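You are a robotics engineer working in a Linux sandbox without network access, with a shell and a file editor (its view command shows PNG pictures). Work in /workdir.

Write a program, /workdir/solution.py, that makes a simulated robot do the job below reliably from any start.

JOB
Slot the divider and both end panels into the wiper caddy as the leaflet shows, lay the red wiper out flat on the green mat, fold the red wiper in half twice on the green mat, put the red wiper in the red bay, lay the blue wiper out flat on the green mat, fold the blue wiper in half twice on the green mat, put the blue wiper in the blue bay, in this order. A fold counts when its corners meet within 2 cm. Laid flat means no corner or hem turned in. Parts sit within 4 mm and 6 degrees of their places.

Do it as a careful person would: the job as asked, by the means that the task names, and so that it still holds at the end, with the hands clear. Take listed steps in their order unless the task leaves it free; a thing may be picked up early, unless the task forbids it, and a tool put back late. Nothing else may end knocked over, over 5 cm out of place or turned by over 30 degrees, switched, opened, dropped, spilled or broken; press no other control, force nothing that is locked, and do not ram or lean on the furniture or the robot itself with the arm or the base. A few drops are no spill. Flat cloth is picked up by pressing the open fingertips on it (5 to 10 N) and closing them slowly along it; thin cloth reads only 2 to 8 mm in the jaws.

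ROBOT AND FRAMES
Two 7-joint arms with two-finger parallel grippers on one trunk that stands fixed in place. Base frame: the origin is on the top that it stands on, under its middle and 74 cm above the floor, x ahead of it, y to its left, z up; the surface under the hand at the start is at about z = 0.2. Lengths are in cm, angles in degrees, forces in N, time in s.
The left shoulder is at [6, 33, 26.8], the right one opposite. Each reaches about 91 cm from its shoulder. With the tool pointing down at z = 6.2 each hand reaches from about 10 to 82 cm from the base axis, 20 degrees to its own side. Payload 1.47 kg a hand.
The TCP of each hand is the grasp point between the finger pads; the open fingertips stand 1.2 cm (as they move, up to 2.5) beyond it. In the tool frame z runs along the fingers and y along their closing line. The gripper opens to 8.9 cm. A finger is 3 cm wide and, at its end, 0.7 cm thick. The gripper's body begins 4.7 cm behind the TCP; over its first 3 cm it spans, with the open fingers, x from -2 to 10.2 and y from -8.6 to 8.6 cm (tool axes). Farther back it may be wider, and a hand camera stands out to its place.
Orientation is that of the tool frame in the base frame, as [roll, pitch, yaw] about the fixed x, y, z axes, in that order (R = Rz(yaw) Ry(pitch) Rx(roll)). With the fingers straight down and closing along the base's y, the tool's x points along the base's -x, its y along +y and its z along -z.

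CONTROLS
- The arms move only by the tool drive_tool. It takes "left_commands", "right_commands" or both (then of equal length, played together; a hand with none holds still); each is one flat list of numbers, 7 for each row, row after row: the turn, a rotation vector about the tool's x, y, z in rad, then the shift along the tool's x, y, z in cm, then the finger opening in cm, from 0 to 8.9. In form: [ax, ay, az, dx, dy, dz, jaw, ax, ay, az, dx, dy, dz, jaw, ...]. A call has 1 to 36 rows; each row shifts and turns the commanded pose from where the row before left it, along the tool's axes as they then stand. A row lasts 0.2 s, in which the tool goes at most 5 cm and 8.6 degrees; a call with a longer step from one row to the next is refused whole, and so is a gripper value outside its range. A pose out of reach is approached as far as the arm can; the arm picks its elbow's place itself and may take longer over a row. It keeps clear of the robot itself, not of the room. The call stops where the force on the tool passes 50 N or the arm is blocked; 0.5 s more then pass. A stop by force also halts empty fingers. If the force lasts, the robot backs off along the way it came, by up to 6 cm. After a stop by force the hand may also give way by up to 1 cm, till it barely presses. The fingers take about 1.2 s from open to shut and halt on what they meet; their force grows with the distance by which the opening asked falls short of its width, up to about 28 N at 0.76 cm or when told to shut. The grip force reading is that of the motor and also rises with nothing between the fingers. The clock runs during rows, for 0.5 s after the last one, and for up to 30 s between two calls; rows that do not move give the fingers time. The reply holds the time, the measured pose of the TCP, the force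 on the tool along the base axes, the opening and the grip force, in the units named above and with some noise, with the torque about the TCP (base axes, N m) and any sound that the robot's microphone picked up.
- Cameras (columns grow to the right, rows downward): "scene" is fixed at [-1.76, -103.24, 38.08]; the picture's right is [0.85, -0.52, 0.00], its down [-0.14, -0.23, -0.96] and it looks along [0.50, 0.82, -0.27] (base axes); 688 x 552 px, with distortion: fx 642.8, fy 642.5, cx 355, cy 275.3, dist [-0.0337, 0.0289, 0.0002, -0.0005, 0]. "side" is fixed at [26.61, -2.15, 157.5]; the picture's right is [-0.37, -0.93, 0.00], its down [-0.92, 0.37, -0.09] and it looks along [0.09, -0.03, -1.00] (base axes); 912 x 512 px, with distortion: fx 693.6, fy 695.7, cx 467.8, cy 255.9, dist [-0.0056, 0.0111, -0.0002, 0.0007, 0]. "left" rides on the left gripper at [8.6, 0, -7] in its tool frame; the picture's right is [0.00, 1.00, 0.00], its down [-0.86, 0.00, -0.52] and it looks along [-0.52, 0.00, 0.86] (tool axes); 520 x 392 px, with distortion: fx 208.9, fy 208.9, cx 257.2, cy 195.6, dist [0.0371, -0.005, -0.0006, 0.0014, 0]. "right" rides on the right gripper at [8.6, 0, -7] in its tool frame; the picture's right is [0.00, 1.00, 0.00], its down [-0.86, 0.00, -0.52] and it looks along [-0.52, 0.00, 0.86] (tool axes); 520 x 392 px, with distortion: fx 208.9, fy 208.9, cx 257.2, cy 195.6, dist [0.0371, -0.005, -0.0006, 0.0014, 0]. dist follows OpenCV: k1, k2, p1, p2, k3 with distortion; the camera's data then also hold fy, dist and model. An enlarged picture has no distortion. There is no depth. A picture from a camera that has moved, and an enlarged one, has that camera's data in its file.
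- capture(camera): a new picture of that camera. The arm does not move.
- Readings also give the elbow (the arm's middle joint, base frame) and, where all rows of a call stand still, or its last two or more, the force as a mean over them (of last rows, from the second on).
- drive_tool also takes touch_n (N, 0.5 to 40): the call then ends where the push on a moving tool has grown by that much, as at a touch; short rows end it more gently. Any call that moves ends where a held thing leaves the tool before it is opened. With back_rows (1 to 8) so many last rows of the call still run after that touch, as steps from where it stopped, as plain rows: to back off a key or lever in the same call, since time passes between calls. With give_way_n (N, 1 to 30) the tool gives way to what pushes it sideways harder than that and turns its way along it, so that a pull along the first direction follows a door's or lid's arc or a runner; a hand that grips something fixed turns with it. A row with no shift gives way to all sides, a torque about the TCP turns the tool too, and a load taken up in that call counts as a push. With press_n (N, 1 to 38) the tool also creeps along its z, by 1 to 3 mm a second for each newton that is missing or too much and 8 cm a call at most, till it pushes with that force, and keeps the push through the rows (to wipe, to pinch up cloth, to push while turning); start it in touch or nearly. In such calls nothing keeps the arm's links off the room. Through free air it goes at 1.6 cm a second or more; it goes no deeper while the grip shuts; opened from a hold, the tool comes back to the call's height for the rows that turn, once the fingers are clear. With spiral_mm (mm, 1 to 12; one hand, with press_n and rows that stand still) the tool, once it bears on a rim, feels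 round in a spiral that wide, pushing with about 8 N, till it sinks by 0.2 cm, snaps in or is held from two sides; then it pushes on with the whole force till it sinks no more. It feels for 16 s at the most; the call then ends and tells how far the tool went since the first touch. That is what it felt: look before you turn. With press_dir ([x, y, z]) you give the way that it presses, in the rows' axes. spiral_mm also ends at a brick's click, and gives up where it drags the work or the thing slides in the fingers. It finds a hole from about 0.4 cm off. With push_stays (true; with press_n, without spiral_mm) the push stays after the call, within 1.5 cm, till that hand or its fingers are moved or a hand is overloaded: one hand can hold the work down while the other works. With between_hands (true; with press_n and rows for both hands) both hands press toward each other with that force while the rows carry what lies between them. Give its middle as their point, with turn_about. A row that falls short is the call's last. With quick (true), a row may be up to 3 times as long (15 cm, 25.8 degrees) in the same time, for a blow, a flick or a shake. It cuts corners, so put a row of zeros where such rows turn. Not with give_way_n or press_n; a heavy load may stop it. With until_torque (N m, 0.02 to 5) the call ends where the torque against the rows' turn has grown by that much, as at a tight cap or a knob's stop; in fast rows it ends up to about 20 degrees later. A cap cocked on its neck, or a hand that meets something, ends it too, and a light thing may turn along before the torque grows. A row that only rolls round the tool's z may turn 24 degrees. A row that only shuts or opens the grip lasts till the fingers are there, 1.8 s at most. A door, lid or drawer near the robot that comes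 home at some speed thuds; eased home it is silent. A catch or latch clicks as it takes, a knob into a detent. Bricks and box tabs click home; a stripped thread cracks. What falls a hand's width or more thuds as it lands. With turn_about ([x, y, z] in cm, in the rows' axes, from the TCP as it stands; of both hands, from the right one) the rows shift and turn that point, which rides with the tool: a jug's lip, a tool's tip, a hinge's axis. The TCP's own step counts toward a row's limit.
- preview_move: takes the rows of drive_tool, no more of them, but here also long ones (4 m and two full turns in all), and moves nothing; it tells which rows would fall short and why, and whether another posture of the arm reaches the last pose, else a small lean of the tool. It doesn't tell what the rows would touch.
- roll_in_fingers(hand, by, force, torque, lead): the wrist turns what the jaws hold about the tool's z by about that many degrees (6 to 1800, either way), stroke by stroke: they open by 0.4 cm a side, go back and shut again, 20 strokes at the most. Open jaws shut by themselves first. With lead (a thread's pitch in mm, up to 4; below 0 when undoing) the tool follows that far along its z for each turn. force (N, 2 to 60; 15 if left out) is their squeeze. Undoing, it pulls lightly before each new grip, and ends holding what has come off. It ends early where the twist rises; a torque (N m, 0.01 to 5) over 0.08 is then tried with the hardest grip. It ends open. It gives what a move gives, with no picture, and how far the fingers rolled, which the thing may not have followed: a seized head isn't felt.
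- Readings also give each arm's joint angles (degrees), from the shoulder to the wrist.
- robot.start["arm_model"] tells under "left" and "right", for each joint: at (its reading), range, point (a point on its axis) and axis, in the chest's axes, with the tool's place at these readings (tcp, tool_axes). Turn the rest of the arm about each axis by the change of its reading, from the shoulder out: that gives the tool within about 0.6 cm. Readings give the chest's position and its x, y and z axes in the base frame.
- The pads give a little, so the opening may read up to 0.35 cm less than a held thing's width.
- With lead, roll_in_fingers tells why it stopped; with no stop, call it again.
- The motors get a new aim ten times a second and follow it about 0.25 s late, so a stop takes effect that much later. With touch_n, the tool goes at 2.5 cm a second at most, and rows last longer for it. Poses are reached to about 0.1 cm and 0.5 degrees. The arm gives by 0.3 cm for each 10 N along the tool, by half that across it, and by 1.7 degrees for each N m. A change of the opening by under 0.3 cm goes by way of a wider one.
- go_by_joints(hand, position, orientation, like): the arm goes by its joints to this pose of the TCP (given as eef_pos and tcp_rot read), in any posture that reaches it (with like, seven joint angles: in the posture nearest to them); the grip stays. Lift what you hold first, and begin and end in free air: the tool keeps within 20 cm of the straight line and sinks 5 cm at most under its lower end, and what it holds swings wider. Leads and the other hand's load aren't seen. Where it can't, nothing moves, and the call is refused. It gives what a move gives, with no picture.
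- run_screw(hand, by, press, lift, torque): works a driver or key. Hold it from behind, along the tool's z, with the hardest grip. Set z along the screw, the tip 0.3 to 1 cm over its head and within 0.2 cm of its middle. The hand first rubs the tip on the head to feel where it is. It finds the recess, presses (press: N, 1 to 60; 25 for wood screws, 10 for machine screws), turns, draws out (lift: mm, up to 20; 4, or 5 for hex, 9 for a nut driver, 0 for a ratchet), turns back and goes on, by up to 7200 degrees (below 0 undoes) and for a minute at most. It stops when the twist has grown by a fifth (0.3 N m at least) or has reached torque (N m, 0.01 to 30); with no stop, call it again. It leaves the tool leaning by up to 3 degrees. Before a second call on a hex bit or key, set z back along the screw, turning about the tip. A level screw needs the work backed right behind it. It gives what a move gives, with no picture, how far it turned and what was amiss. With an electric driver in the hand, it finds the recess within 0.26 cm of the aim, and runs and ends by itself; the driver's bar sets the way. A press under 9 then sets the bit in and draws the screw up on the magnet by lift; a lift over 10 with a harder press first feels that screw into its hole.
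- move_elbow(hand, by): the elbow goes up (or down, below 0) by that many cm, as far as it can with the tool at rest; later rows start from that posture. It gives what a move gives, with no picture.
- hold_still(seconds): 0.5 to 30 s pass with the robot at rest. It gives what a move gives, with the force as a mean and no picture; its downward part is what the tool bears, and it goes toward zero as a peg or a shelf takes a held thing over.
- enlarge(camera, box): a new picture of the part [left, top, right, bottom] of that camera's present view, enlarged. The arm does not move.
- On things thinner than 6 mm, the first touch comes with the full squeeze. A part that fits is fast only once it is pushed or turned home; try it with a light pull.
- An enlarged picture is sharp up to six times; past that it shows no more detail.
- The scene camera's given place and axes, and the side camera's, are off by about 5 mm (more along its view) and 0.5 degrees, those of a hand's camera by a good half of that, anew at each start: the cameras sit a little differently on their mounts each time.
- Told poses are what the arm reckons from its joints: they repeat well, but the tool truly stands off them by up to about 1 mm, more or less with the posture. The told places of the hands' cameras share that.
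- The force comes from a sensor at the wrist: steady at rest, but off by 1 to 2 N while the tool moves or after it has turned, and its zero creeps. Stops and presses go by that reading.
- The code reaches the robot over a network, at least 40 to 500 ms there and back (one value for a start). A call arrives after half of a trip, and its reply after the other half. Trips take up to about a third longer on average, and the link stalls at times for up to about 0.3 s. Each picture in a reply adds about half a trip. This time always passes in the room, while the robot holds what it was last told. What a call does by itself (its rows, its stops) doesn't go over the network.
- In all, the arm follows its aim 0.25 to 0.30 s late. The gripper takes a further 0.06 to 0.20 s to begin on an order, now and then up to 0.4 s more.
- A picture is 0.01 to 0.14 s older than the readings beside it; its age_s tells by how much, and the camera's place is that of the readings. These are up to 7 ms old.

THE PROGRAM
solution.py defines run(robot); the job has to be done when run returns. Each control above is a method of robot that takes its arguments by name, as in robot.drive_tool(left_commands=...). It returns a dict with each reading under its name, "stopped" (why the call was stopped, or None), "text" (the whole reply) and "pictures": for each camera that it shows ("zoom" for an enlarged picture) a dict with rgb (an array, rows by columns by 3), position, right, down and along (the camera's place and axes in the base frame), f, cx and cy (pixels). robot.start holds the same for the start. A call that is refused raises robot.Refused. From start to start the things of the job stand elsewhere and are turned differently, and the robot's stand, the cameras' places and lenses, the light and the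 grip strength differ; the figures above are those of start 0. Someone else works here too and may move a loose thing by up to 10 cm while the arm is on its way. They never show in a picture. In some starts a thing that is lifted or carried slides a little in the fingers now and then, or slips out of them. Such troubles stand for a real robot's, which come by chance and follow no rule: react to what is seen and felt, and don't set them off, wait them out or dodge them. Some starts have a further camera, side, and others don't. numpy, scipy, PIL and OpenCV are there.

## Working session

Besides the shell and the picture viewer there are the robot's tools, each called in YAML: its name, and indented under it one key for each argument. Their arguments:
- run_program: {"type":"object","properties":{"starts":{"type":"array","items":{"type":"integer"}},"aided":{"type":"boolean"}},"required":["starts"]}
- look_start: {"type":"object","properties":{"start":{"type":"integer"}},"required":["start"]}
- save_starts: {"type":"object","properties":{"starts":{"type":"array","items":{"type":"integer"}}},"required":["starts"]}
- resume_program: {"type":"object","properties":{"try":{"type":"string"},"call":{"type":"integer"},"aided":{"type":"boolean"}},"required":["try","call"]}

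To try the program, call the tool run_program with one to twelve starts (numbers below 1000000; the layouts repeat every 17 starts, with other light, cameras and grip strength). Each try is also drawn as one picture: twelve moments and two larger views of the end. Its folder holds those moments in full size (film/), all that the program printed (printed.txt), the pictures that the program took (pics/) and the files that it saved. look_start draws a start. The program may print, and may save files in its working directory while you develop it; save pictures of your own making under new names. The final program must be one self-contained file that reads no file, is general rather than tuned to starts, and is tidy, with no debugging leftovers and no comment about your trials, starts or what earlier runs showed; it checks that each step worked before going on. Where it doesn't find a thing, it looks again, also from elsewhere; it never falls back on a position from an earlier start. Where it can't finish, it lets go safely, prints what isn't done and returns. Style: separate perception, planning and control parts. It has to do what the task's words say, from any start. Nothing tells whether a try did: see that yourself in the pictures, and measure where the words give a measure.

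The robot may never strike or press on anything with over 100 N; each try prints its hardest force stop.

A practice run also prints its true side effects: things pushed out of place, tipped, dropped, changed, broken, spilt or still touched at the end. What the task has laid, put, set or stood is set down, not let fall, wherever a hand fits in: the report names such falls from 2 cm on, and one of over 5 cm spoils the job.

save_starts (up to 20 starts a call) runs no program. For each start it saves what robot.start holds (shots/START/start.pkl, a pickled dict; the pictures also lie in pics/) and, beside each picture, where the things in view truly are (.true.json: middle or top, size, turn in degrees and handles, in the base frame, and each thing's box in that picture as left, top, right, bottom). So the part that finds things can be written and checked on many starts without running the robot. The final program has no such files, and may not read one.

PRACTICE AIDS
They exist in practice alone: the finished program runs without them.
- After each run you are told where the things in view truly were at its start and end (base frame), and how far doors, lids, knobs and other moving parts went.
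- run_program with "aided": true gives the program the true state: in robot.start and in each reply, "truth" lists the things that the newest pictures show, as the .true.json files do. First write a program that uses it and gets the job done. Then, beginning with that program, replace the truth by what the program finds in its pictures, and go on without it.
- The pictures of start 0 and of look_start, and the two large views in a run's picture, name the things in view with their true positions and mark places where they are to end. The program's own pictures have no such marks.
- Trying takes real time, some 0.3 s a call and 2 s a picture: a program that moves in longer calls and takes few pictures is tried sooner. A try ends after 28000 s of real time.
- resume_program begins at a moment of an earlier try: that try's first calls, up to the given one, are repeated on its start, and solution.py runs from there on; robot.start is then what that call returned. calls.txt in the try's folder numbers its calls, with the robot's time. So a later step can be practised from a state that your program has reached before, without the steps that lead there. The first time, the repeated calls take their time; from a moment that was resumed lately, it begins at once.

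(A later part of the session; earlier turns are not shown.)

View /workdir/v/a.png

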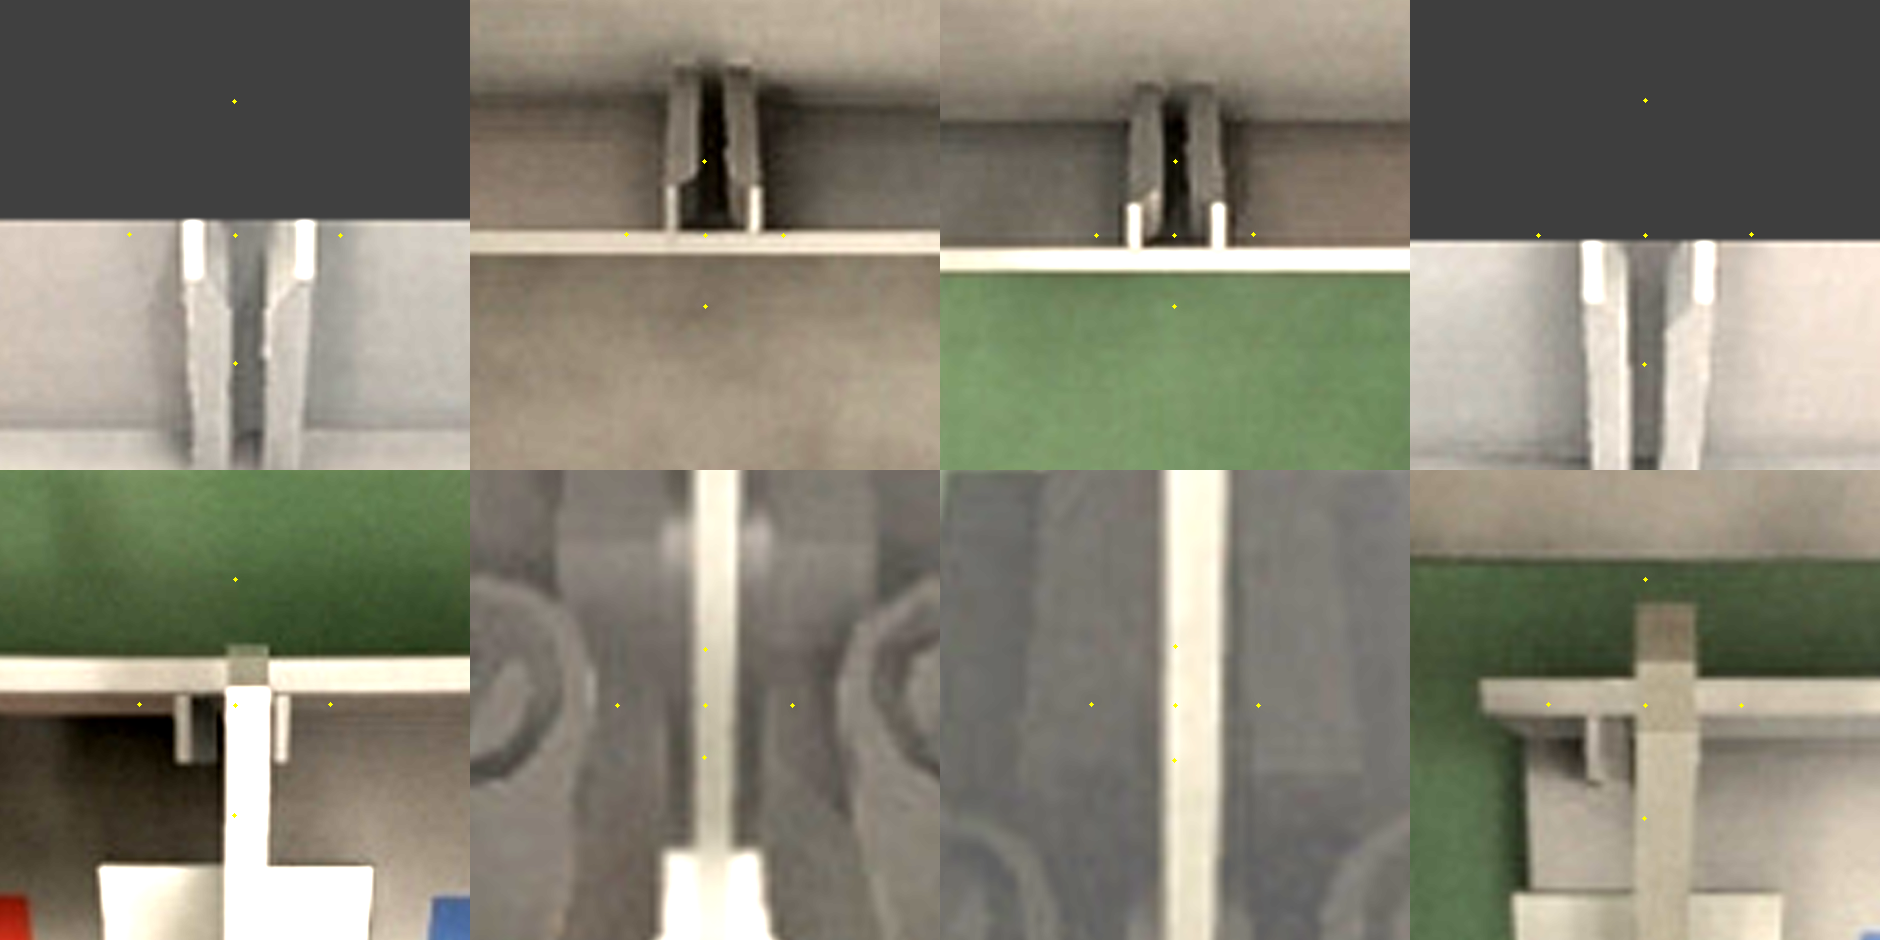

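```bash
cd /workdir && ls && ls src exp tools && wc -l src/*.py && cat src/a_head.py src/b_view.py
```

```text
exp
pics
runs
shots
solution.py
src
start0
tools
v
exp:
e1.py
e10.py
e11.py
e12.py
e13.py
e14.py
e15.py
e16.py
e2.py
e3.py
e4.py
e5.py
e6.py
e7.py
e8.py
e9.py
f1.py
p1.py

src:
a_head.py
b_view.py
c_things.py
d_cloth.py
e_plan.py
f_rig.py
g_job.py
x_base.py
z_dev.py

tools:
common.py
dv.py
last.sh
lay.py
lg.sh
mk.sh
mock.py
sh.py
  136 src/a_head.py
  184 src/b_view.py
  183 src/c_things.py
  139 src/d_cloth.py
  204 src/e_plan.py
  179 src/f_rig.py
  304 src/g_job.py
  164 src/x_base.py
   90 src/z_dev.py
 1583 total
"""Assemble the wiper caddy, then flatten, fold and stow the red and the blue wiper.

Parts: geometry, perception (pictures to places), planning (places to poses),
control (poses to motion) and the job that ties them together. Units: cm, degrees, N.
"""
import contextlib
import itertools
from dataclasses import dataclass, field

import cv2
import numpy as np
from scipy import ndimage, optimize
from scipy.spatial.transform import Rotation

# ---------------------------------------------------------------- robot and work pieces

HANDS = ("left", "right")
OTHER = {"left": "right", "right": "left"}
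SIDE = {"left": 1, "right": -1}
SHOULDER = {"left": np.array([6.0, 33.0]), "right": np.array([6.0, -33.0])}
OPEN = 8.9
CAMERA_AT = np.array([8.6, 0.0, -7.0])
CAMERA_SLANT = 31.0

MAT_TOP = 0.2
CADDY_HALF = np.array([19.5, 9.3])
CADDY_FLOOR, CADDY_RIM = 0.6, 5.7
SLOT_PITCH = 17.8
BAY_AT = {"red": -8.9, "blue": 8.9}
LABEL_HALF = np.array([5.5, 6.5])
PANEL_HALF, FOOT_HALF = 8.9, np.array([7.5, 1.4])
PANEL_HEIGHT = {"divider": 5.0, "end panel": 8.5}
LEAFLET_SLOPE, LEAFLET_TOP, LEAFLET_SPAN = 0.58, 27.5, (-45.0, 2.5)
WIPER = 27.5


class Trouble(Exception):
    """A step did not work out; the caller may look again and retry."""


# ---------------------------------------------------------------- geometry

DOWN = Rotation.from_euler("xyz", [180, 0, 180], degrees=True)


def norm(v):
    return np.linalg.norm(v, axis=-1)


def unit(v):
    return v / np.maximum(norm(v), 1e-9)[..., None]


def across(v):
    """The vector a quarter turn to the left of v."""
    return np.stack([-v[..., 1], v[..., 0]], -1)


def heading(v):
    return np.degrees(np.arctan2(v[..., 1], v[..., 0]))


def along(angle):
    a = np.radians(angle)
    return np.stack([np.cos(a), np.sin(a)], -1)


def wrap(angle, period=360.0):
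    return (angle + period / 2) % period - period / 2


def lift(xy, z):
    xy = np.asarray(xy, float)
    return np.concatenate([xy, np.broadcast_to(np.asarray(z, float), xy.shape[:-1])[..., None]], -1)


def fit_line(points):
    """A point on and the direction of the line through the points, outliers set aside."""
    dx, dy, x, y = cv2.fitLine(np.float32(points), cv2.DIST_HUBER, 0.05, 1e-3, 1e-3).ravel()
    return np.array([x, y], float), np.array([dx, dy], float)


def crossing(a, b):
    (p, d), (q, e) = a, b
    return p + d * ((q - p) @ across(e)) / (d @ across(e))


@dataclass
class Frame:
    """A place and a turn on the table."""
    origin: np.ndarray
    angle: float

    @property
    def axes(self):
        return np.array([along(self.angle), along(self.angle + 90)])

    def out(self, local):
        return self.origin + np.asarray(local, float) @ self.axes

    def into(self, points):
        return (np.asarray(points, float) - self.origin) @ self.axes.T


def pose(xy, z, yaw, jaw, tilt=(0.0, 0.0)):
    """[x, y, z, yaw, tilt x, tilt y, jaw]. At yaw 0 the camera is on the hand's -x side and
    the jaws close along y; yaw is not wrapped, so that it tells how the wrist is wound."""
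    return np.array([xy[0], xy[1], z, yaw, tilt[0], tilt[1], jaw], float)


def leaning(direction, angle):
    """The tilt that takes the wrist toward a direction."""
    return across(np.asarray(direction, float)) * angle


def attitude(p):
    return (Rotation.from_rotvec([p[4], p[5], 0], degrees=True)
            * Rotation.from_euler("z", p[3], degrees=True) * DOWN)


def pose_from(position, rotation, like):
    """The pose of a measured tool, with the winding and the jaw of a known pose."""
    finger = rotation.apply([0, 0, 1.0])
    axis = np.cross([0, 0, -1.0], finger)
    tilt = unit(axis) * np.degrees(np.arctan2(norm(axis), -finger[2]))
    x = (Rotation.from_rotvec(tilt, degrees=True).inv() * rotation * DOWN.inv()).apply([1.0, 0, 0])
    return pose(position, position[2], like[3] + wrap(heading(x) - like[3]), like[6], tilt)


def moved(p, xy=(0.0, 0.0), dz=0.0, z=None, jaw=None):
    q = p.copy()
    q[:2] += xy
    q[2] = q[2] + dz if z is None else z
    if jaw is not None:
        q[6] = jaw
    return q


# ---------------------------------------------------------------- perception: pictures

class View:
    """One picture with its camera, corrected by the camera's mounting error."""

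    def __init__(self, picture, hand=None, error=None):
        self.picture, self.hand = picture, hand
        self.rgb = np.asarray(picture["rgb"], np.float32)
        self.focal = np.array([picture["f"], picture.get("fy", picture["f"])], float)
        self.centre = np.array([picture["cx"], picture["cy"]], float)
        self.lens = np.array(picture.get("dist", [0.0] * 5), float)
        self.correct(np.zeros(6) if error is None else error)

    def correct(self, error):
        told = np.array([self.picture[k] for k in ("right", "down", "along")], float)
        told = Rotation.from_matrix(told).as_matrix()
        self.axes = Rotation.from_rotvec(error[3:], degrees=True).as_matrix() @ told
        self.eye = np.array(self.picture["position"], float) + error[:3] @ told

    def project(self, points):
        c = (points - self.eye) @ self.axes.T
        depth = np.maximum(c[..., 2], 1e-3)
        x, y = np.clip(c[..., 0] / depth, -1.8, 1.8), np.clip(c[..., 1] / depth, -1.8, 1.8)
        k1, k2, p1, p2, k3 = self.lens
        r = x * x + y * y
        gain = 1 + r * (k1 + r * (k2 + r * k3))
        bent = np.stack([x * gain + 2 * p1 * x * y + p2 * (r + 2 * x * x),
                         y * gain + p1 * (r + 2 * y * y) + 2 * p2 * x * y], -1)
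        return bent * self.focal + self.centre

    def rays(self, pixels):
        """Pixels as directions in the camera's own axes, at depth 1."""
        matrix = np.array([[self.focal[0], 0, self.centre[0]], [0, self.focal[1], self.centre[1]], [0, 0, 1]])
        flat = cv2.undistortPoints(np.asarray(pixels, float).reshape(-1, 1, 2), matrix, self.lens)
        return lift(flat.reshape(-1, 2), 1.0)

    def hit(self, rays, z):
        d = rays @ self.axes
        return self.eye[:2] + d[:, :2] * ((z - self.eye[2]) / np.minimum(d[:, 2], -0.05))[:, None]

    def ground(self, pixels, z):
        return self.hit(self.rays(pixels), z)

    def sample(self, image, pixels):
        flat = np.float32(pixels).reshape(-1, 2)
        padded = np.concatenate([flat, np.zeros((-len(flat) % 512, 2), np.float32)]).reshape(-1, 512, 2)
        values = cv2.remap(image, padded, None, cv2.INTER_LINEAR, borderMode=cv2.BORDER_REPLICATE)
        values = values.reshape(-1, *image.shape[2:])[:len(flat)]
        return values.reshape(*pixels.shape[:-1], *image.shape[2:])

    def shows(self, points, margin=2):
        """Which points are in the picture and not behind the open fingers."""
        uv = self.project(points)
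        rows, columns = self.rgb.shape[:2]
        c = (points - self.eye) @ self.axes.T
        x, y = np.abs(c[..., 0]) / np.maximum(c[..., 2], 1e-3), c[..., 1] / np.maximum(c[..., 2], 1e-3)
        free = (y < 0.12) | ((y < 0.7) & (x < 0.36)) | ((y < 0.5) & (x > 0.6 + y))
        return ((uv.min(-1) >= margin) & (uv[..., 0] < columns - margin) & (uv[..., 1] < rows - margin)
                & (free | (self.hand is None)))

    def tint(self, colour):
        """How much each pixel leans to a colour, whatever its brightness."""
        smooth = cv2.GaussianBlur(self.rgb, (0, 0), 0.8)
        r, g, b = np.moveaxis(smooth, -1, 0)
        lead = {"red": r - np.maximum(g, b), "blue": b - np.maximum(r, g) / 2 - r / 2,
                "green": g - np.maximum(r, b) / 2 - r / 2}[colour]
        return lead / (r + g + b + 30)


def is_usable(picture):
    grey = np.asarray(picture["rgb"]).min(-1)
    return 10 < np.median(grey) < 215


def blobs(mask, least):
    found, _ = cv2.findContours(np.uint8(mask), cv2.RETR_EXTERNAL, cv2.CHAIN_APPROX_NONE)
    return [c[:, 0].astype(float) for c in found if cv2.contourArea(c) >= least]


def area_of(outline):
    return abs(cv2.contourArea(np.float32(outline)))


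def step_offsets(profiles, offsets):
    """Where each profile falls most steeply, and by how much."""
    fall = ndimage.gaussian_filter1d(-np.gradient(profiles, axis=1), 1.0, axis=1)
    k = np.clip(fall.argmax(1), 1, len(offsets) - 2)
    rows = np.arange(len(k))
    a, b, c = fall[rows, k - 1], fall[rows, k], fall[rows, k + 1]
    shift = np.clip(0.5 * (a - c) / np.minimum(a - 2 * b + c, -1e-9), -1, 1)
    return offsets[k] + shift * (offsets[1] - offsets[0]), b


# ---------------------------------------------------------------- perception: caddy, mat, leaflet

TINT_LEAST = {"red": 0.11, "blue": 0.075, "green": 0.035}


def label_sightings(view, colour):
    """Middle, area and turn of each patch of a colour that has the shape of a bay label."""
    found = []
    for blob in blobs(view.tint(colour) > TINT_LEAST[colour], 150):
        hull = cv2.convexHull(np.float32(view.ground(blob, CADDY_FLOOR)))[:, 0]
        middle, size, turn = cv2.minAreaRect(hull)
        if 7 < min(size) and max(size) < 15.5 and area_of(hull) > 0.8 * size[0] * size[1]:
            found.append((np.array(middle), size[0] * size[1], turn))
    return found


def find_caddy(view):
    """The caddy's frame (x from the red to the blue bay) from its two labels, or None."""
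    pairs = [(abs(norm(blue - red) - SLOT_PITCH) - (a + b) / 100, red, blue)
             for (red, a, _), (blue, b, _) in itertools.product(*(label_sightings(view, c) for c in BAY_AT))
             if abs(norm(blue - red) - SLOT_PITCH) < 2.5]
    if not pairs:
        return None
    _, red, blue = min(pairs, key=lambda pair: pair[0])
    return Frame((red + blue) / 2, float(heading(blue - red)))


def follow_caddy(view, caddy, colour):
    """The caddy's frame from one label, given where it stood before."""
    expected = caddy.out([BAY_AT[colour], 0.0])
    middle, _, turn = min(label_sightings(view, colour), key=lambda seen: norm(seen[0] - expected),
                          default=(None, 0, 0))
    if middle is None or norm(middle - expected) > 14:
        raise Trouble(f"the label of the {colour} bay is not in sight")
    if norm(middle - expected) > 1.0:
        angle = caddy.angle + wrap(turn - caddy.angle, 90)
        caddy = Frame(middle - BAY_AT[colour] * along(angle), angle)
    return caddy


def label_edges(view, caddy, reach, colours):
    """Rays to the labels' edges: (rays, axis of the caddy, where the edge lies on that axis)."""
    offsets = np.linspace(-reach, reach, 31)
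    edges = []
    for colour in colours:
        tint, middle = view.tint(colour) * (view.rgb.sum(-1) + 30), np.array([BAY_AT[colour], 0.0])
        for axis, sign in itertools.product((0, 1), (-1, 1)):
            outward, lengthwise = np.eye(2)[axis] * sign, np.eye(2)[1 - axis]
            stations = np.linspace(-0.8, 0.8, 12)[:, None] * LABEL_HALF * lengthwise
            stations = stations + middle + outward * LABEL_HALF
            points = lift(caddy.out(stations[:, None] + offsets[:, None] * outward), CADDY_FLOOR)
            shift, strength = step_offsets(view.sample(tint, view.project(points)), offsets)
            found = lift(caddy.out(stations + shift[:, None] * outward), CADDY_FLOOR)
            sight = view.eye + (found - view.eye) * (view.eye[2] - CADDY_RIM) / (view.eye[2] - CADDY_FLOOR)
            clear = np.abs(caddy.into(sight[:, :2])[:, 1]) < CADDY_HALF[1] - 0.8
            good = view.shows(points).all(1) & clear & (strength > 0.4 * strength.max()) & (strength > 1)
            if good.sum() >= 4:
                edges.append((view.rays(view.project(found[good])), axis, stations[0, axis]))
    return edges


def fit_caddy(views, caddy, colours=tuple(BAY_AT), hands=()):
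    """Fit the caddy's frame, and the mounting errors of these hands' cameras, to the labels' edges."""
    x = np.concatenate([caddy.origin, [caddy.angle, 0.0], np.zeros(6 * len(hands))])

    def apply(x):
        for view in views:
            if view.hand in hands:
                k = 4 + 6 * hands.index(view.hand)
                view.correct(x[k:k + 6])
        return Frame(x[:2], x[2])

    def misfit(x, edges):
        frame, parts = apply(x), [x[4:] / 0.3, x[3:4] / 0.05, (x[:3] - before) / 3.0]
        for view, found in zip(views, edges):
            scatter = 0.002 * norm(view.eye - lift(caddy.origin, 0))
            for rays, axis, at in found:
                local = frame.into(view.hit(rays, CADDY_FLOOR))[:, axis]
                outward = np.sign(at if axis else abs(at) - SLOT_PITCH / 2) * (1 if axis else np.sign(at))
                parts.append((local - at - outward * x[3]) / scatter)
        return np.concatenate(parts)

    for reach in (1.5, 0.7, 0.5):
        frame, before = apply(x), x[:3]
        edges = [label_edges(view, frame, reach, colours) for view in views]
        if sum(len(found) for found in edges) < (5 if hands else 3):
            raise Trouble("the caddy's labels are not in sight")
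        x = optimize.least_squares(misfit, x, args=(edges,), loss="soft_l1").x
    return apply(x), {hand: x[4 + 6 * k:10 + 6 * k] for k, hand in enumerate(hands)}
```

```bash
cd /workdir && cat src/c_things.py src/e_plan.py
```

```text
@dataclass
class Mat:
    """The free part of the mat, in a frame at its near left corner: x away from the robot, y to the left."""
    frame: Frame
    foot: tuple

    def depth(self, y):
        """How far the mat is free before the leaflet's foot."""
        point, direction = self.foot
        return point[0] + (y - point[1]) * direction[0] / direction[1]


def find_mat(views, caddy):
    """The mat's near and left edges and the foot of the leaflet, left of the caddy."""
    xs, ys = np.arange(-32, 26, 0.2), np.arange(CADDY_HALF[1] + 1, 70, 0.2)
    grid = caddy.out(np.stack(np.meshgrid(xs, ys, indexing="ij"), -1))
    points = lift(grid, MAT_TOP)
    green, seen = np.full(grid.shape[:2], -1.0), np.zeros(grid.shape[:2], bool)
    for view in views:
        shown = view.shows(points)
        green = np.where(shown & ~seen, view.sample(view.tint("green"), view.project(points)), green)
        seen |= shown
    level = np.percentile(green[40:190, 20:190], 70)
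    if level < TINT_LEAST["green"]:
        raise Trouble("the green mat is not in sight")
    parts, count = ndimage.label(ndimage.binary_opening(green > 0.55 * level, iterations=3))
    mat = parts == 1 + np.argmax(np.bincount(parts[40:190, 20:190].ravel(), minlength=count + 1)[1:])
    inside = ndimage.binary_erosion(seen, iterations=3)

    def border(cells):
        cells = [cell for cell in cells if mat[cell] and inside[cell]]
        if len(cells) < 25:
            raise Trouble("an edge of the green mat is not in sight")
        found = np.array([grid[cell] for cell in cells])
        lines = [(a, unit(b - a)) for a, b in itertools.combinations(found[::max(1, len(found) // 25)], 2)]
        near = max((np.abs((found - p) @ across(d)) < 0.3 for p, d in lines), key=np.sum)
        return fit_line(found[near])

    columns = np.flatnonzero(mat.sum(0) > 60)[15:-15]
    rows = np.flatnonzero(mat.sum(1) > 100)[8:-8]
    near = border([(mat[:, j].argmax(), j) for j in columns])
    far = border([(len(xs) - 1 - mat[::-1, j].argmax(), j) for j in columns])
    left = border([(i, len(ys) - 1 - mat[i, ::-1].argmax()) for i in rows])
    if abs(near[1] @ left[1]) > 0.04 or abs(near[1] @ across(far[1])) > 0.25:
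        raise Trouble("the edges of the green mat do not fit together")
    frame = Frame(crossing(near, left), caddy.angle + wrap(heading(near[1]) - 90 - caddy.angle, 180))
    return Mat(frame, (frame.into(far[0]), far[1] @ frame.axes.T))


# ---------------------------------------------------------------- perception: panels

@dataclass
class Panel:
    kind: str
    frame: Frame
    floor: float = MAT_TOP
    score: float = 0.0

    @property
    def top(self):
        return self.floor + PANEL_HEIGHT[self.kind]


def panel_edges(kind):
    """Points on a panel's edges, with the edges' directions and numbers, in the panel's own frame."""
    (a, b), height, sole = FOOT_HALF, PANEL_HEIGHT[kind], 0.25
    lines = [((-a, b, sole), (a, b, sole), 20), ((-a, -b, sole), (a, -b, sole), 20),
             ((-8.3, 0, height), (8.3, 0, height), 20),
             ((a, -b, sole), (a, b, sole), 6), ((-a, -b, sole), (-a, b, sole), 6),
             ((PANEL_HALF, 0, 0.8), (PANEL_HALF, 0, height - 0.6), 6),
             ((-PANEL_HALF, 0, 0.8), (-PANEL_HALF, 0, height - 0.6), 6)]
    points, directions, numbers = [], [], []
    for k, (start, end, count) in enumerate(lines):
        start, end = np.array(start, float), np.array(end, float)
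        points += [start + (end - start) * (i + 0.5) / count for i in range(count)]
        directions += [unit(end - start)] * count
        numbers += [k] * count
    return np.array(points), np.array(directions), np.array(numbers)


class EdgeMap:
    """How strongly a picture changes across each direction."""

    def __init__(self, view, blur):
        self.view = view
        image = np.log(cv2.GaussianBlur(view.rgb, (0, 0), 0.7) + 25)
        image = np.dstack([image.mean(-1), 2.0 * (image[..., 1] - (image[..., 0] + image[..., 2]) / 2)])
        gx, gy = (cv2.Sobel(image, cv2.CV_32F, *order, scale=0.125) for order in ((1, 0), (0, 1)))
        xx, xy, yy = (gx * gx).sum(-1), (gx * gy).sum(-1), (gy * gy).sum(-1)
        weight = 1 / (xx + yy + 0.04 ** 2)
        self.field = cv2.GaussianBlur(np.dstack([(yy - xx) * weight, -2 * xy * weight]), (0, 0), blur)

    def support(self, points, directions):
        """From -1 to 1: whether the picture has an edge at these points that runs in these directions."""
        pixels = self.view.project(points)
        d = unit(self.view.project(points + 0.3 * directions) - pixels)
        f = self.view.sample(self.field, pixels)
        return f[..., 0] * (d[..., 0] ** 2 - d[..., 1] ** 2) + f[..., 1] * 2 * d[..., 0] * d[..., 1]


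def panel_scores(maps, kind, places, floor):
    """How well a panel at each [x, y, angle] explains the pictures' edges."""
    local, local_directions, numbers = panel_edges(kind)
    u = along(places[:, 2])[:, None]

    def turned(v):
        return lift(v[:, :1] * u + v[:, 1:2] * across(u), v[:, 2])

    points, directions = turned(local) + lift(places[:, None, :2], floor), turned(local_directions)
    member = np.float32(numbers[:, None] == np.arange(7))
    total, count = 0.0, 0.0
    for edges in maps:
        view = edges.view
        side = ((view.eye[:2] - places[:, :2]) * across(u[:, 0])).sum(-1)[:, None]
        hidden = ((side * local[:, 1] < 0)
                  & (np.abs(side) * PANEL_HEIGHT[kind] > np.abs(local[:, 1]) * (view.eye[2] - PANEL_HEIGHT[kind])))
        weight = view.shows(points) & ~hidden
        total = total + (edges.support(points, directions) * weight) @ member
        count = count + np.float32(weight) @ member
    edge = total / (count + 0.15 * member.sum(0))
    foot = (total[:, 0] + total[:, 1]) / (count[:, 0] + count[:, 1] + 6)
    long_edges = np.minimum(foot, edge[:, 2]) + (foot + edge[:, 2]) / 2
    return (long_edges + 0.8 * edge[:, 3:5].mean(1) + 0.4 * edge[:, 5:].mean(1)) / 3.2


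def refine_panel(maps, kind, place, floor, reach):
    """The best fitting place near a guess, by a search that narrows."""
    steps = np.array(list(itertools.product((-1, -0.5, 0, 0.5, 1), repeat=3)))
    for scale in reach:
        u = along(place[2])
        shift = steps[:, :1] * 1.5 * u + steps[:, 1:2] * 0.7 * across(u)
        places = place + scale * np.concatenate([shift, steps[:, 2:] * 5], 1)
        scores = panel_scores(maps, kind, places, floor)
        place = places[scores.argmax()]
    return Panel(kind, Frame(place[:2], place[2]), floor, float(scores.max()))


def measure_panel(view, panel):
    """A panel's exact place from a close picture, given roughly where it is."""
    for blur, reach in ((2.0, (0.7,)), (0.8, (0.35, 0.15, 0.06))):
        place = np.append(panel.frame.origin, panel.frame.angle)
        panel = refine_panel([EdgeMap(view, blur)], panel.kind, place, panel.floor, reach)
    return panel


def panel_guesses(view, kind, floor):
    """Places of a panel of which a straight stretch in the picture would be the top or a foot's edge."""
    grey = np.uint8(np.clip(100 * np.log(view.rgb[..., [0, 2]].mean(-1) / 25 + 1), 0, 255))
    segments = cv2.createLineSegmentDetector().detect(grey)[0]
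    guesses = [np.zeros((0, 3))]
    if segments is not None:
        for z, offsets in ((floor + PANEL_HEIGHT[kind], (0.0,)), (floor + 0.25, (-FOOT_HALF[1], FOOT_HALF[1]))):
            for a, b in view.ground(segments.reshape(-1, 2), z).reshape(-1, 2, 2):
                length, u = norm(b - a), unit(b - a)
                if 5 < length < 20:
                    slack = max(0.5, PANEL_HALF - length / 2)
                    for shift, offset in itertools.product(np.linspace(-slack, slack, 1 + 2 * int(slack + 0.5)), offsets):
                        guesses.append([[*((a + b) / 2 + shift * u + offset * across(u)), heading(u)]])
    return np.concatenate(guesses)


def find_panels(views, allowed):
    """The standing panels in the pictures, best first; `allowed` tells where one may stand."""
    coarse, fine = [EdgeMap(view, 1.3) for view in views], [EdgeMap(view, 0.7) for view in views]
    found = []
    for kind in PANEL_HEIGHT:
        places = np.concatenate([panel_guesses(view, kind, MAT_TOP) for view in views])
        places = places[allowed(places[:, :2])]
        scores = panel_scores(coarse, kind, places, MAT_TOP) if len(places) else np.zeros(0)
        for _ in range(min(8, len(places))):
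            best = places[scores.argmax()]
            offset = Frame(best[:2], best[2]).into(places[:, :2])
            scores[(np.abs(offset) < [4, 0.7]).all(1) & (np.abs(wrap(places[:, 2] - best[2], 180)) < 8)] = -9
            panel = refine_panel(coarse, kind, best, MAT_TOP, (1.0,))
            found.append(refine_panel(fine, kind, np.append(panel.frame.origin, panel.frame.angle), MAT_TOP, (0.5, 0.2)))
    kept = []
    for panel in sorted(found, key=lambda p: -p.score):
        spine = panel.frame.out([[u, 0] for u in range(-7, 8)])
        if panel.score > 0.3 and not any((np.abs(k.frame.into(spine)) < [8.0, 2.3]).all(1).any() for k in kept):
            kept.append(panel)
    return kept


# ---------------------------------------------------------------- planning: reach and room

TRAVEL_HEIGHT = 15.0
TIP_ON_CLOTH = 2.9
LOOK_PITCH = 12.0


def azimuth(hand, xy):
    return float(heading(np.asarray(xy[:2]) - SHOULDER[hand]))


def wound(hand, xy, yaw):
    """The count of a yaw that lies in the middle turn of the wrist at a place."""
    middle = azimuth(hand, xy) + 180 * SIDE[hand]
    return middle + wrap(yaw - middle)


def twist(hand, p):
    return abs(p[3] - azimuth(hand, p) - 180 * SIDE[hand])


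def strain(hand, p):
    """By how much a pose is too far (above 0) or too near (below 0) for the arm."""
    finger = attitude(p).apply([0, 0, 1.0])
    wrist = p[:3] - 26.9 * finger - lift(SHOULDER[hand], 26.8)
    sideways = wrist - (wrist @ finger) * finger
    far = norm(wrist - 7.6 * unit(sideways)) - 62.5
    return max(far, 0.0) + min(norm(wrist[:2]) - 17.0, 0.0)


def eased(hand, p):
    """The pose, leaned toward or away from the shoulder as far as the arm needs."""
    q = p.copy()
    for _ in range(15):
        excess = strain(hand, q)
        if excess == 0:
            break
        q[4:6] += leaning(along(azimuth(hand, p)), -3 * np.sign(excess))
    return q


def hand_points(p):
    """Points on the outside of the hand."""
    tip, body = p[6] / 2 + 0.7, 6.3 + 0.26 * p[6]
    half = [(1.5, tip, 2.4), (-1.5, tip, 2.4), (1.8, tip + 2.6, -1.5), (-1.8, tip + 2.6, -1.5),
            (2, body, -4.7), (-2, body, -4.7), (10.2, 2.5, -4.7), (12, 2.5, -8),
            (4, 6.5, -12), (-4, 6.5, -12), (7, 7, -24), (-7, 7, -24)]
    return p[:3] + attitude(p).apply([(x, y * s, z) for x, y, z in half for s in (-1, 1)])


@dataclass
class Table:
    """What is known of the work place."""
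    caddy: Frame = None
    mat: Mat = None
    sighted: dict = field(default_factory=dict)

    def in_leaflet(self, points, margin=0.8):
        local = self.mat.frame.into(points[..., :2])
        behind = local[..., 0] - self.mat.depth(local[..., 1]) - LEAFLET_SLOPE * points[..., 2]
        return ((behind > -margin) & (points[..., 2] < LEAFLET_TOP + margin)
                & (local[..., 1] > LEAFLET_SPAN[0]) & (local[..., 1] < LEAFLET_SPAN[1]))

    def in_caddy(self, points, margin=0.6):
        local = np.abs(self.caddy.into(points[..., :2]))
        height = np.where(local[..., 0] > SLOT_PITCH - 2, CADDY_FLOOR + PANEL_HEIGHT["end panel"], CADDY_RIM)
        return (local < CADDY_HALF + margin).all(-1) & (points[..., 2] < height + margin)

    def roomy(self, p, caddy=True):
        """Whether the hand at this pose is clear of the leaflet and the caddy."""
        points = hand_points(p)
        return not ((self.mat and self.in_leaflet(points).any())
                    or (caddy and self.caddy and self.in_caddy(points).any()))

    def beside_caddy(self, xy):
        """Whether loose things of the job may lie at a place."""
        local = self.caddy.into(xy)
        return ((local[..., 1] > CADDY_HALF[1] + 1) & (local[..., 0] > -42) & (local[..., 0] < 32)
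                & ~self.in_leaflet(lift(xy, 0.0), margin=0.0))

    def free_span(self):
        """The free stretch of the mat along its y."""
        wall = self.mat.frame.into(self.caddy.out([[-CADDY_HALF[0], CADDY_HALF[1]], CADDY_HALF]))
        return wall[:, 1].max(), 0.0

    def spot(self):
        """Where a wiper is to lie open: on the mat, and as nearly between the arms as can be."""
        low, high = self.free_span()
        y = np.clip(self.mat.frame.into([30.0, 0.0])[1], low + WIPER / 2 + 3.0, high - WIPER / 2 - 1.5)
        depth = min(self.mat.depth(y - WIPER / 2), self.mat.depth(y + WIPER / 2))
        return Frame(self.mat.frame.out([depth / 2, y]), self.mat.frame.angle), depth / 2

    def on_mat(self, outline, slack=0.3):
        local = self.mat.frame.into(outline.points)
        return local[:, 0].min() > -slack and local[:, 1].max() < slack


def viewpoint(hand, target, height, yaw):
    """A pose from which the hand's camera looks down on a place, from aside if the arm needs that."""
    back = -along(azimuth(hand, target))
    upright = attitude(pose(target, 0, yaw, OPEN, leaning(along(yaw), LOOK_PITCH)))
    for aside in (0, 4, -4, 8, -8, 12, -12, 16, 20, 25, 30, 35):
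        rotation = Rotation.from_rotvec(lift(leaning(back, np.degrees(np.arctan2(aside, height))), 0), degrees=True) * upright
        position = lift(target + aside * back, height) - rotation.apply(CAMERA_AT)
        p = pose_from(position, rotation, pose(target, 0, wound(hand, position, yaw), OPEN))
        if strain(hand, p) == 0:
            break
    return p


def resting(hand):
    xy = SHOULDER[hand] + [26.0, 21.0 * SIDE[hand]]
    return pose(xy, 32.0, azimuth(hand, xy) + 170 * SIDE[hand], OPEN)


def route(hand, start, goal, height=TRAVEL_HEIGHT):
    """Up, round the arm's own base and down: always four poses."""
    up, over = moved(start, z=max(start[2], height)), moved(goal, z=max(goal[2], height))
    middle = (up + over) / 2
    radius = min(norm(up[:2] - SHOULDER[hand]), norm(over[:2] - SHOULDER[hand]), 30.0)
    if norm(middle[:2] - SHOULDER[hand]) < radius:
        middle[:2] = SHOULDER[hand] + radius * unit(middle[:2] - SHOULDER[hand])
    return [up, middle, over, goal]


# ---------------------------------------------------------------- planning: panels

SLOTS = (("divider", 0.0), ("end panel", SLOT_PITCH), ("end panel", -SLOT_PITCH))
GRIP_DEPTH = {"divider": 1.4, "end panel": 2.0}
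PANEL_JAW, CARRY_OVER = 3.0, 9.8
PANEL_HOLDS = ((0, 0.0), (12, 0.0), (-12, 0.0), (24, 1.2), (-20, -0.8), (34, 2.2), (12, 4.5), (24, 5.0), (36, 5.5),
               (-12, -4.5), (48, 6.5))


def panel_grip(hand, panel, flip, pitch, offset):
    yaw = wound(hand, panel.frame.origin, panel.frame.angle + flip)
    depth = GRIP_DEPTH[panel.kind] * (1.0 if pitch < 30 else 0.6)
    return pose(panel.frame.origin + offset * along(yaw), panel.top - depth, yaw, PANEL_JAW, leaning(along(yaw), pitch))


def seated(table, kind, slot):
    return Panel(kind, Frame(table.caddy.out([slot, 0.0]), table.caddy.angle + 90), CADDY_FLOOR)


def insertions(table, panel, slot):
    """Ways to take a panel to its slot, as (hand, flip at the pick, flip at the slot, pitch, offset), easiest first."""
    goal, ways = seated(table, panel.kind, slot), []
    for hand, take, put, (pitch, offset) in itertools.product(HANDS, (0, 180), (0, 180), PANEL_HOLDS):
        ends = panel_grip(hand, panel, take, pitch, offset), panel_grip(hand, goal, put, pitch, offset)
        if all(table.roomy(p, caddy=False) and twist(hand, p) < 160 and abs(strain(hand, p)) < 2 for p in ends):
            cost = (abs(pitch) / 6 + abs(offset) / 2 + abs(ends[0][3] - ends[1][3]) / 90 + 3 * (hand == "left")
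                    + sum(2 * abs(strain(hand, p)) + max(0, twist(hand, p) - 110) / 15 for p in ends))
            ways.append((cost, (hand, take, put, pitch, offset)))
    return [way for _, way in sorted(ways, key=lambda way: way[0])]


# ---------------------------------------------------------------- planning: wipers

PINCH_WIDTH, PINCH_DEPTH, PINCH_INSET = 3.2, 2.5, 1.8
HELD_DEPTH = PINCH_DEPTH + PINCH_WIDTH / 2


def hem_grips(first, second, depth=PINCH_DEPTH):
    """Both hands' pinches at the ends of a hem, the cameras outboard, and the way out of the cloth."""
    u = unit(second.point - first.point)
    inward = across(u)
    places = [first.point + PINCH_INSET * u + depth * inward, second.point - PINCH_INSET * u + depth * inward]
    right, left = sorted(places, key=lambda place: place[1])
    turn = float(heading(left - right)) - 90
    return {"left": pose(left, TIP_ON_CLOTH, 270 + turn, PINCH_WIDTH),
            "right": pose(right, TIP_ON_CLOTH, -270 + turn, PINCH_WIDTH)}, -inward


def abreast(frame, half, way, lean=0.0):
    """Paths for two hands side by side, through (x, z) in a frame."""
    return {hand: [eased(hand, pose(frame.out([x, SIDE[hand] * half]), z, 270 * SIDE[hand] + frame.angle, 0.0,
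                                    leaning(along(frame.angle), lean * np.clip((z - 6) / 18, 0, 1))))
                   for x, z in way] for hand in HANDS}


def laying_way(room, direction, drag):
    """(x, z) of a hem that is lowered and drawn along, so that the wiper ends flat round x = 0."""
    land = -WIPER / 2 - drag if direction > 0 else -min(WIPER / 2 + 1.0, room - 1.2)
    end = WIPER / 2 - HELD_DEPTH + (0.0 if direction > 0 else np.clip(room - WIPER / 2 - 0.6, 0.0, 1.5))
    way = [(land, 30.0), (land, 27.0), (land + 4, 24.6), (end - 3.0, 6.5), (end, 3.2)]
    return [(direction * x, z) for x, z in way]


def kite_way(table, hand, grip, outward, direction):
    """One hand's path that hangs a wiper from a corner and lays it out along the mat."""
    spot, _ = table.spot()
    low, _ = table.free_span()
    start = max(low + 4.0 - table.mat.frame.into(spot.origin)[1], -19.0)
    tail, head = (start, start + 36.0) if direction > 0 else (start + 40.0, start + 3.0)
    turn = wrap(spot.angle + 90 * direction - heading(outward))
    yaw = wound(hand, spot.origin, grip[3] + turn)
    raised = grip[:2] + [min(0.0, 0.6 * (spot.origin[0] - grip[0])), 0.0]
    way = [(grip[:2], 8.0, grip[3]), (raised, 30.0, grip[3]), ([spot.origin[0], raised[1]], 44.0, (grip[3] + yaw) / 2),
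           (spot.out([0, tail - direction]), 44.0, yaw), (spot.out([0, tail]), 38.0, yaw),
           (spot.out([0, tail + 8 * direction]), 31.0, yaw), (spot.out([0, head - 4 * direction]), 6.5, yaw),
           (spot.out([0, head]), 3.2, yaw)]
    return [eased(hand, pose(xy, z, a, 0.0)) for xy, z, a in way]
```

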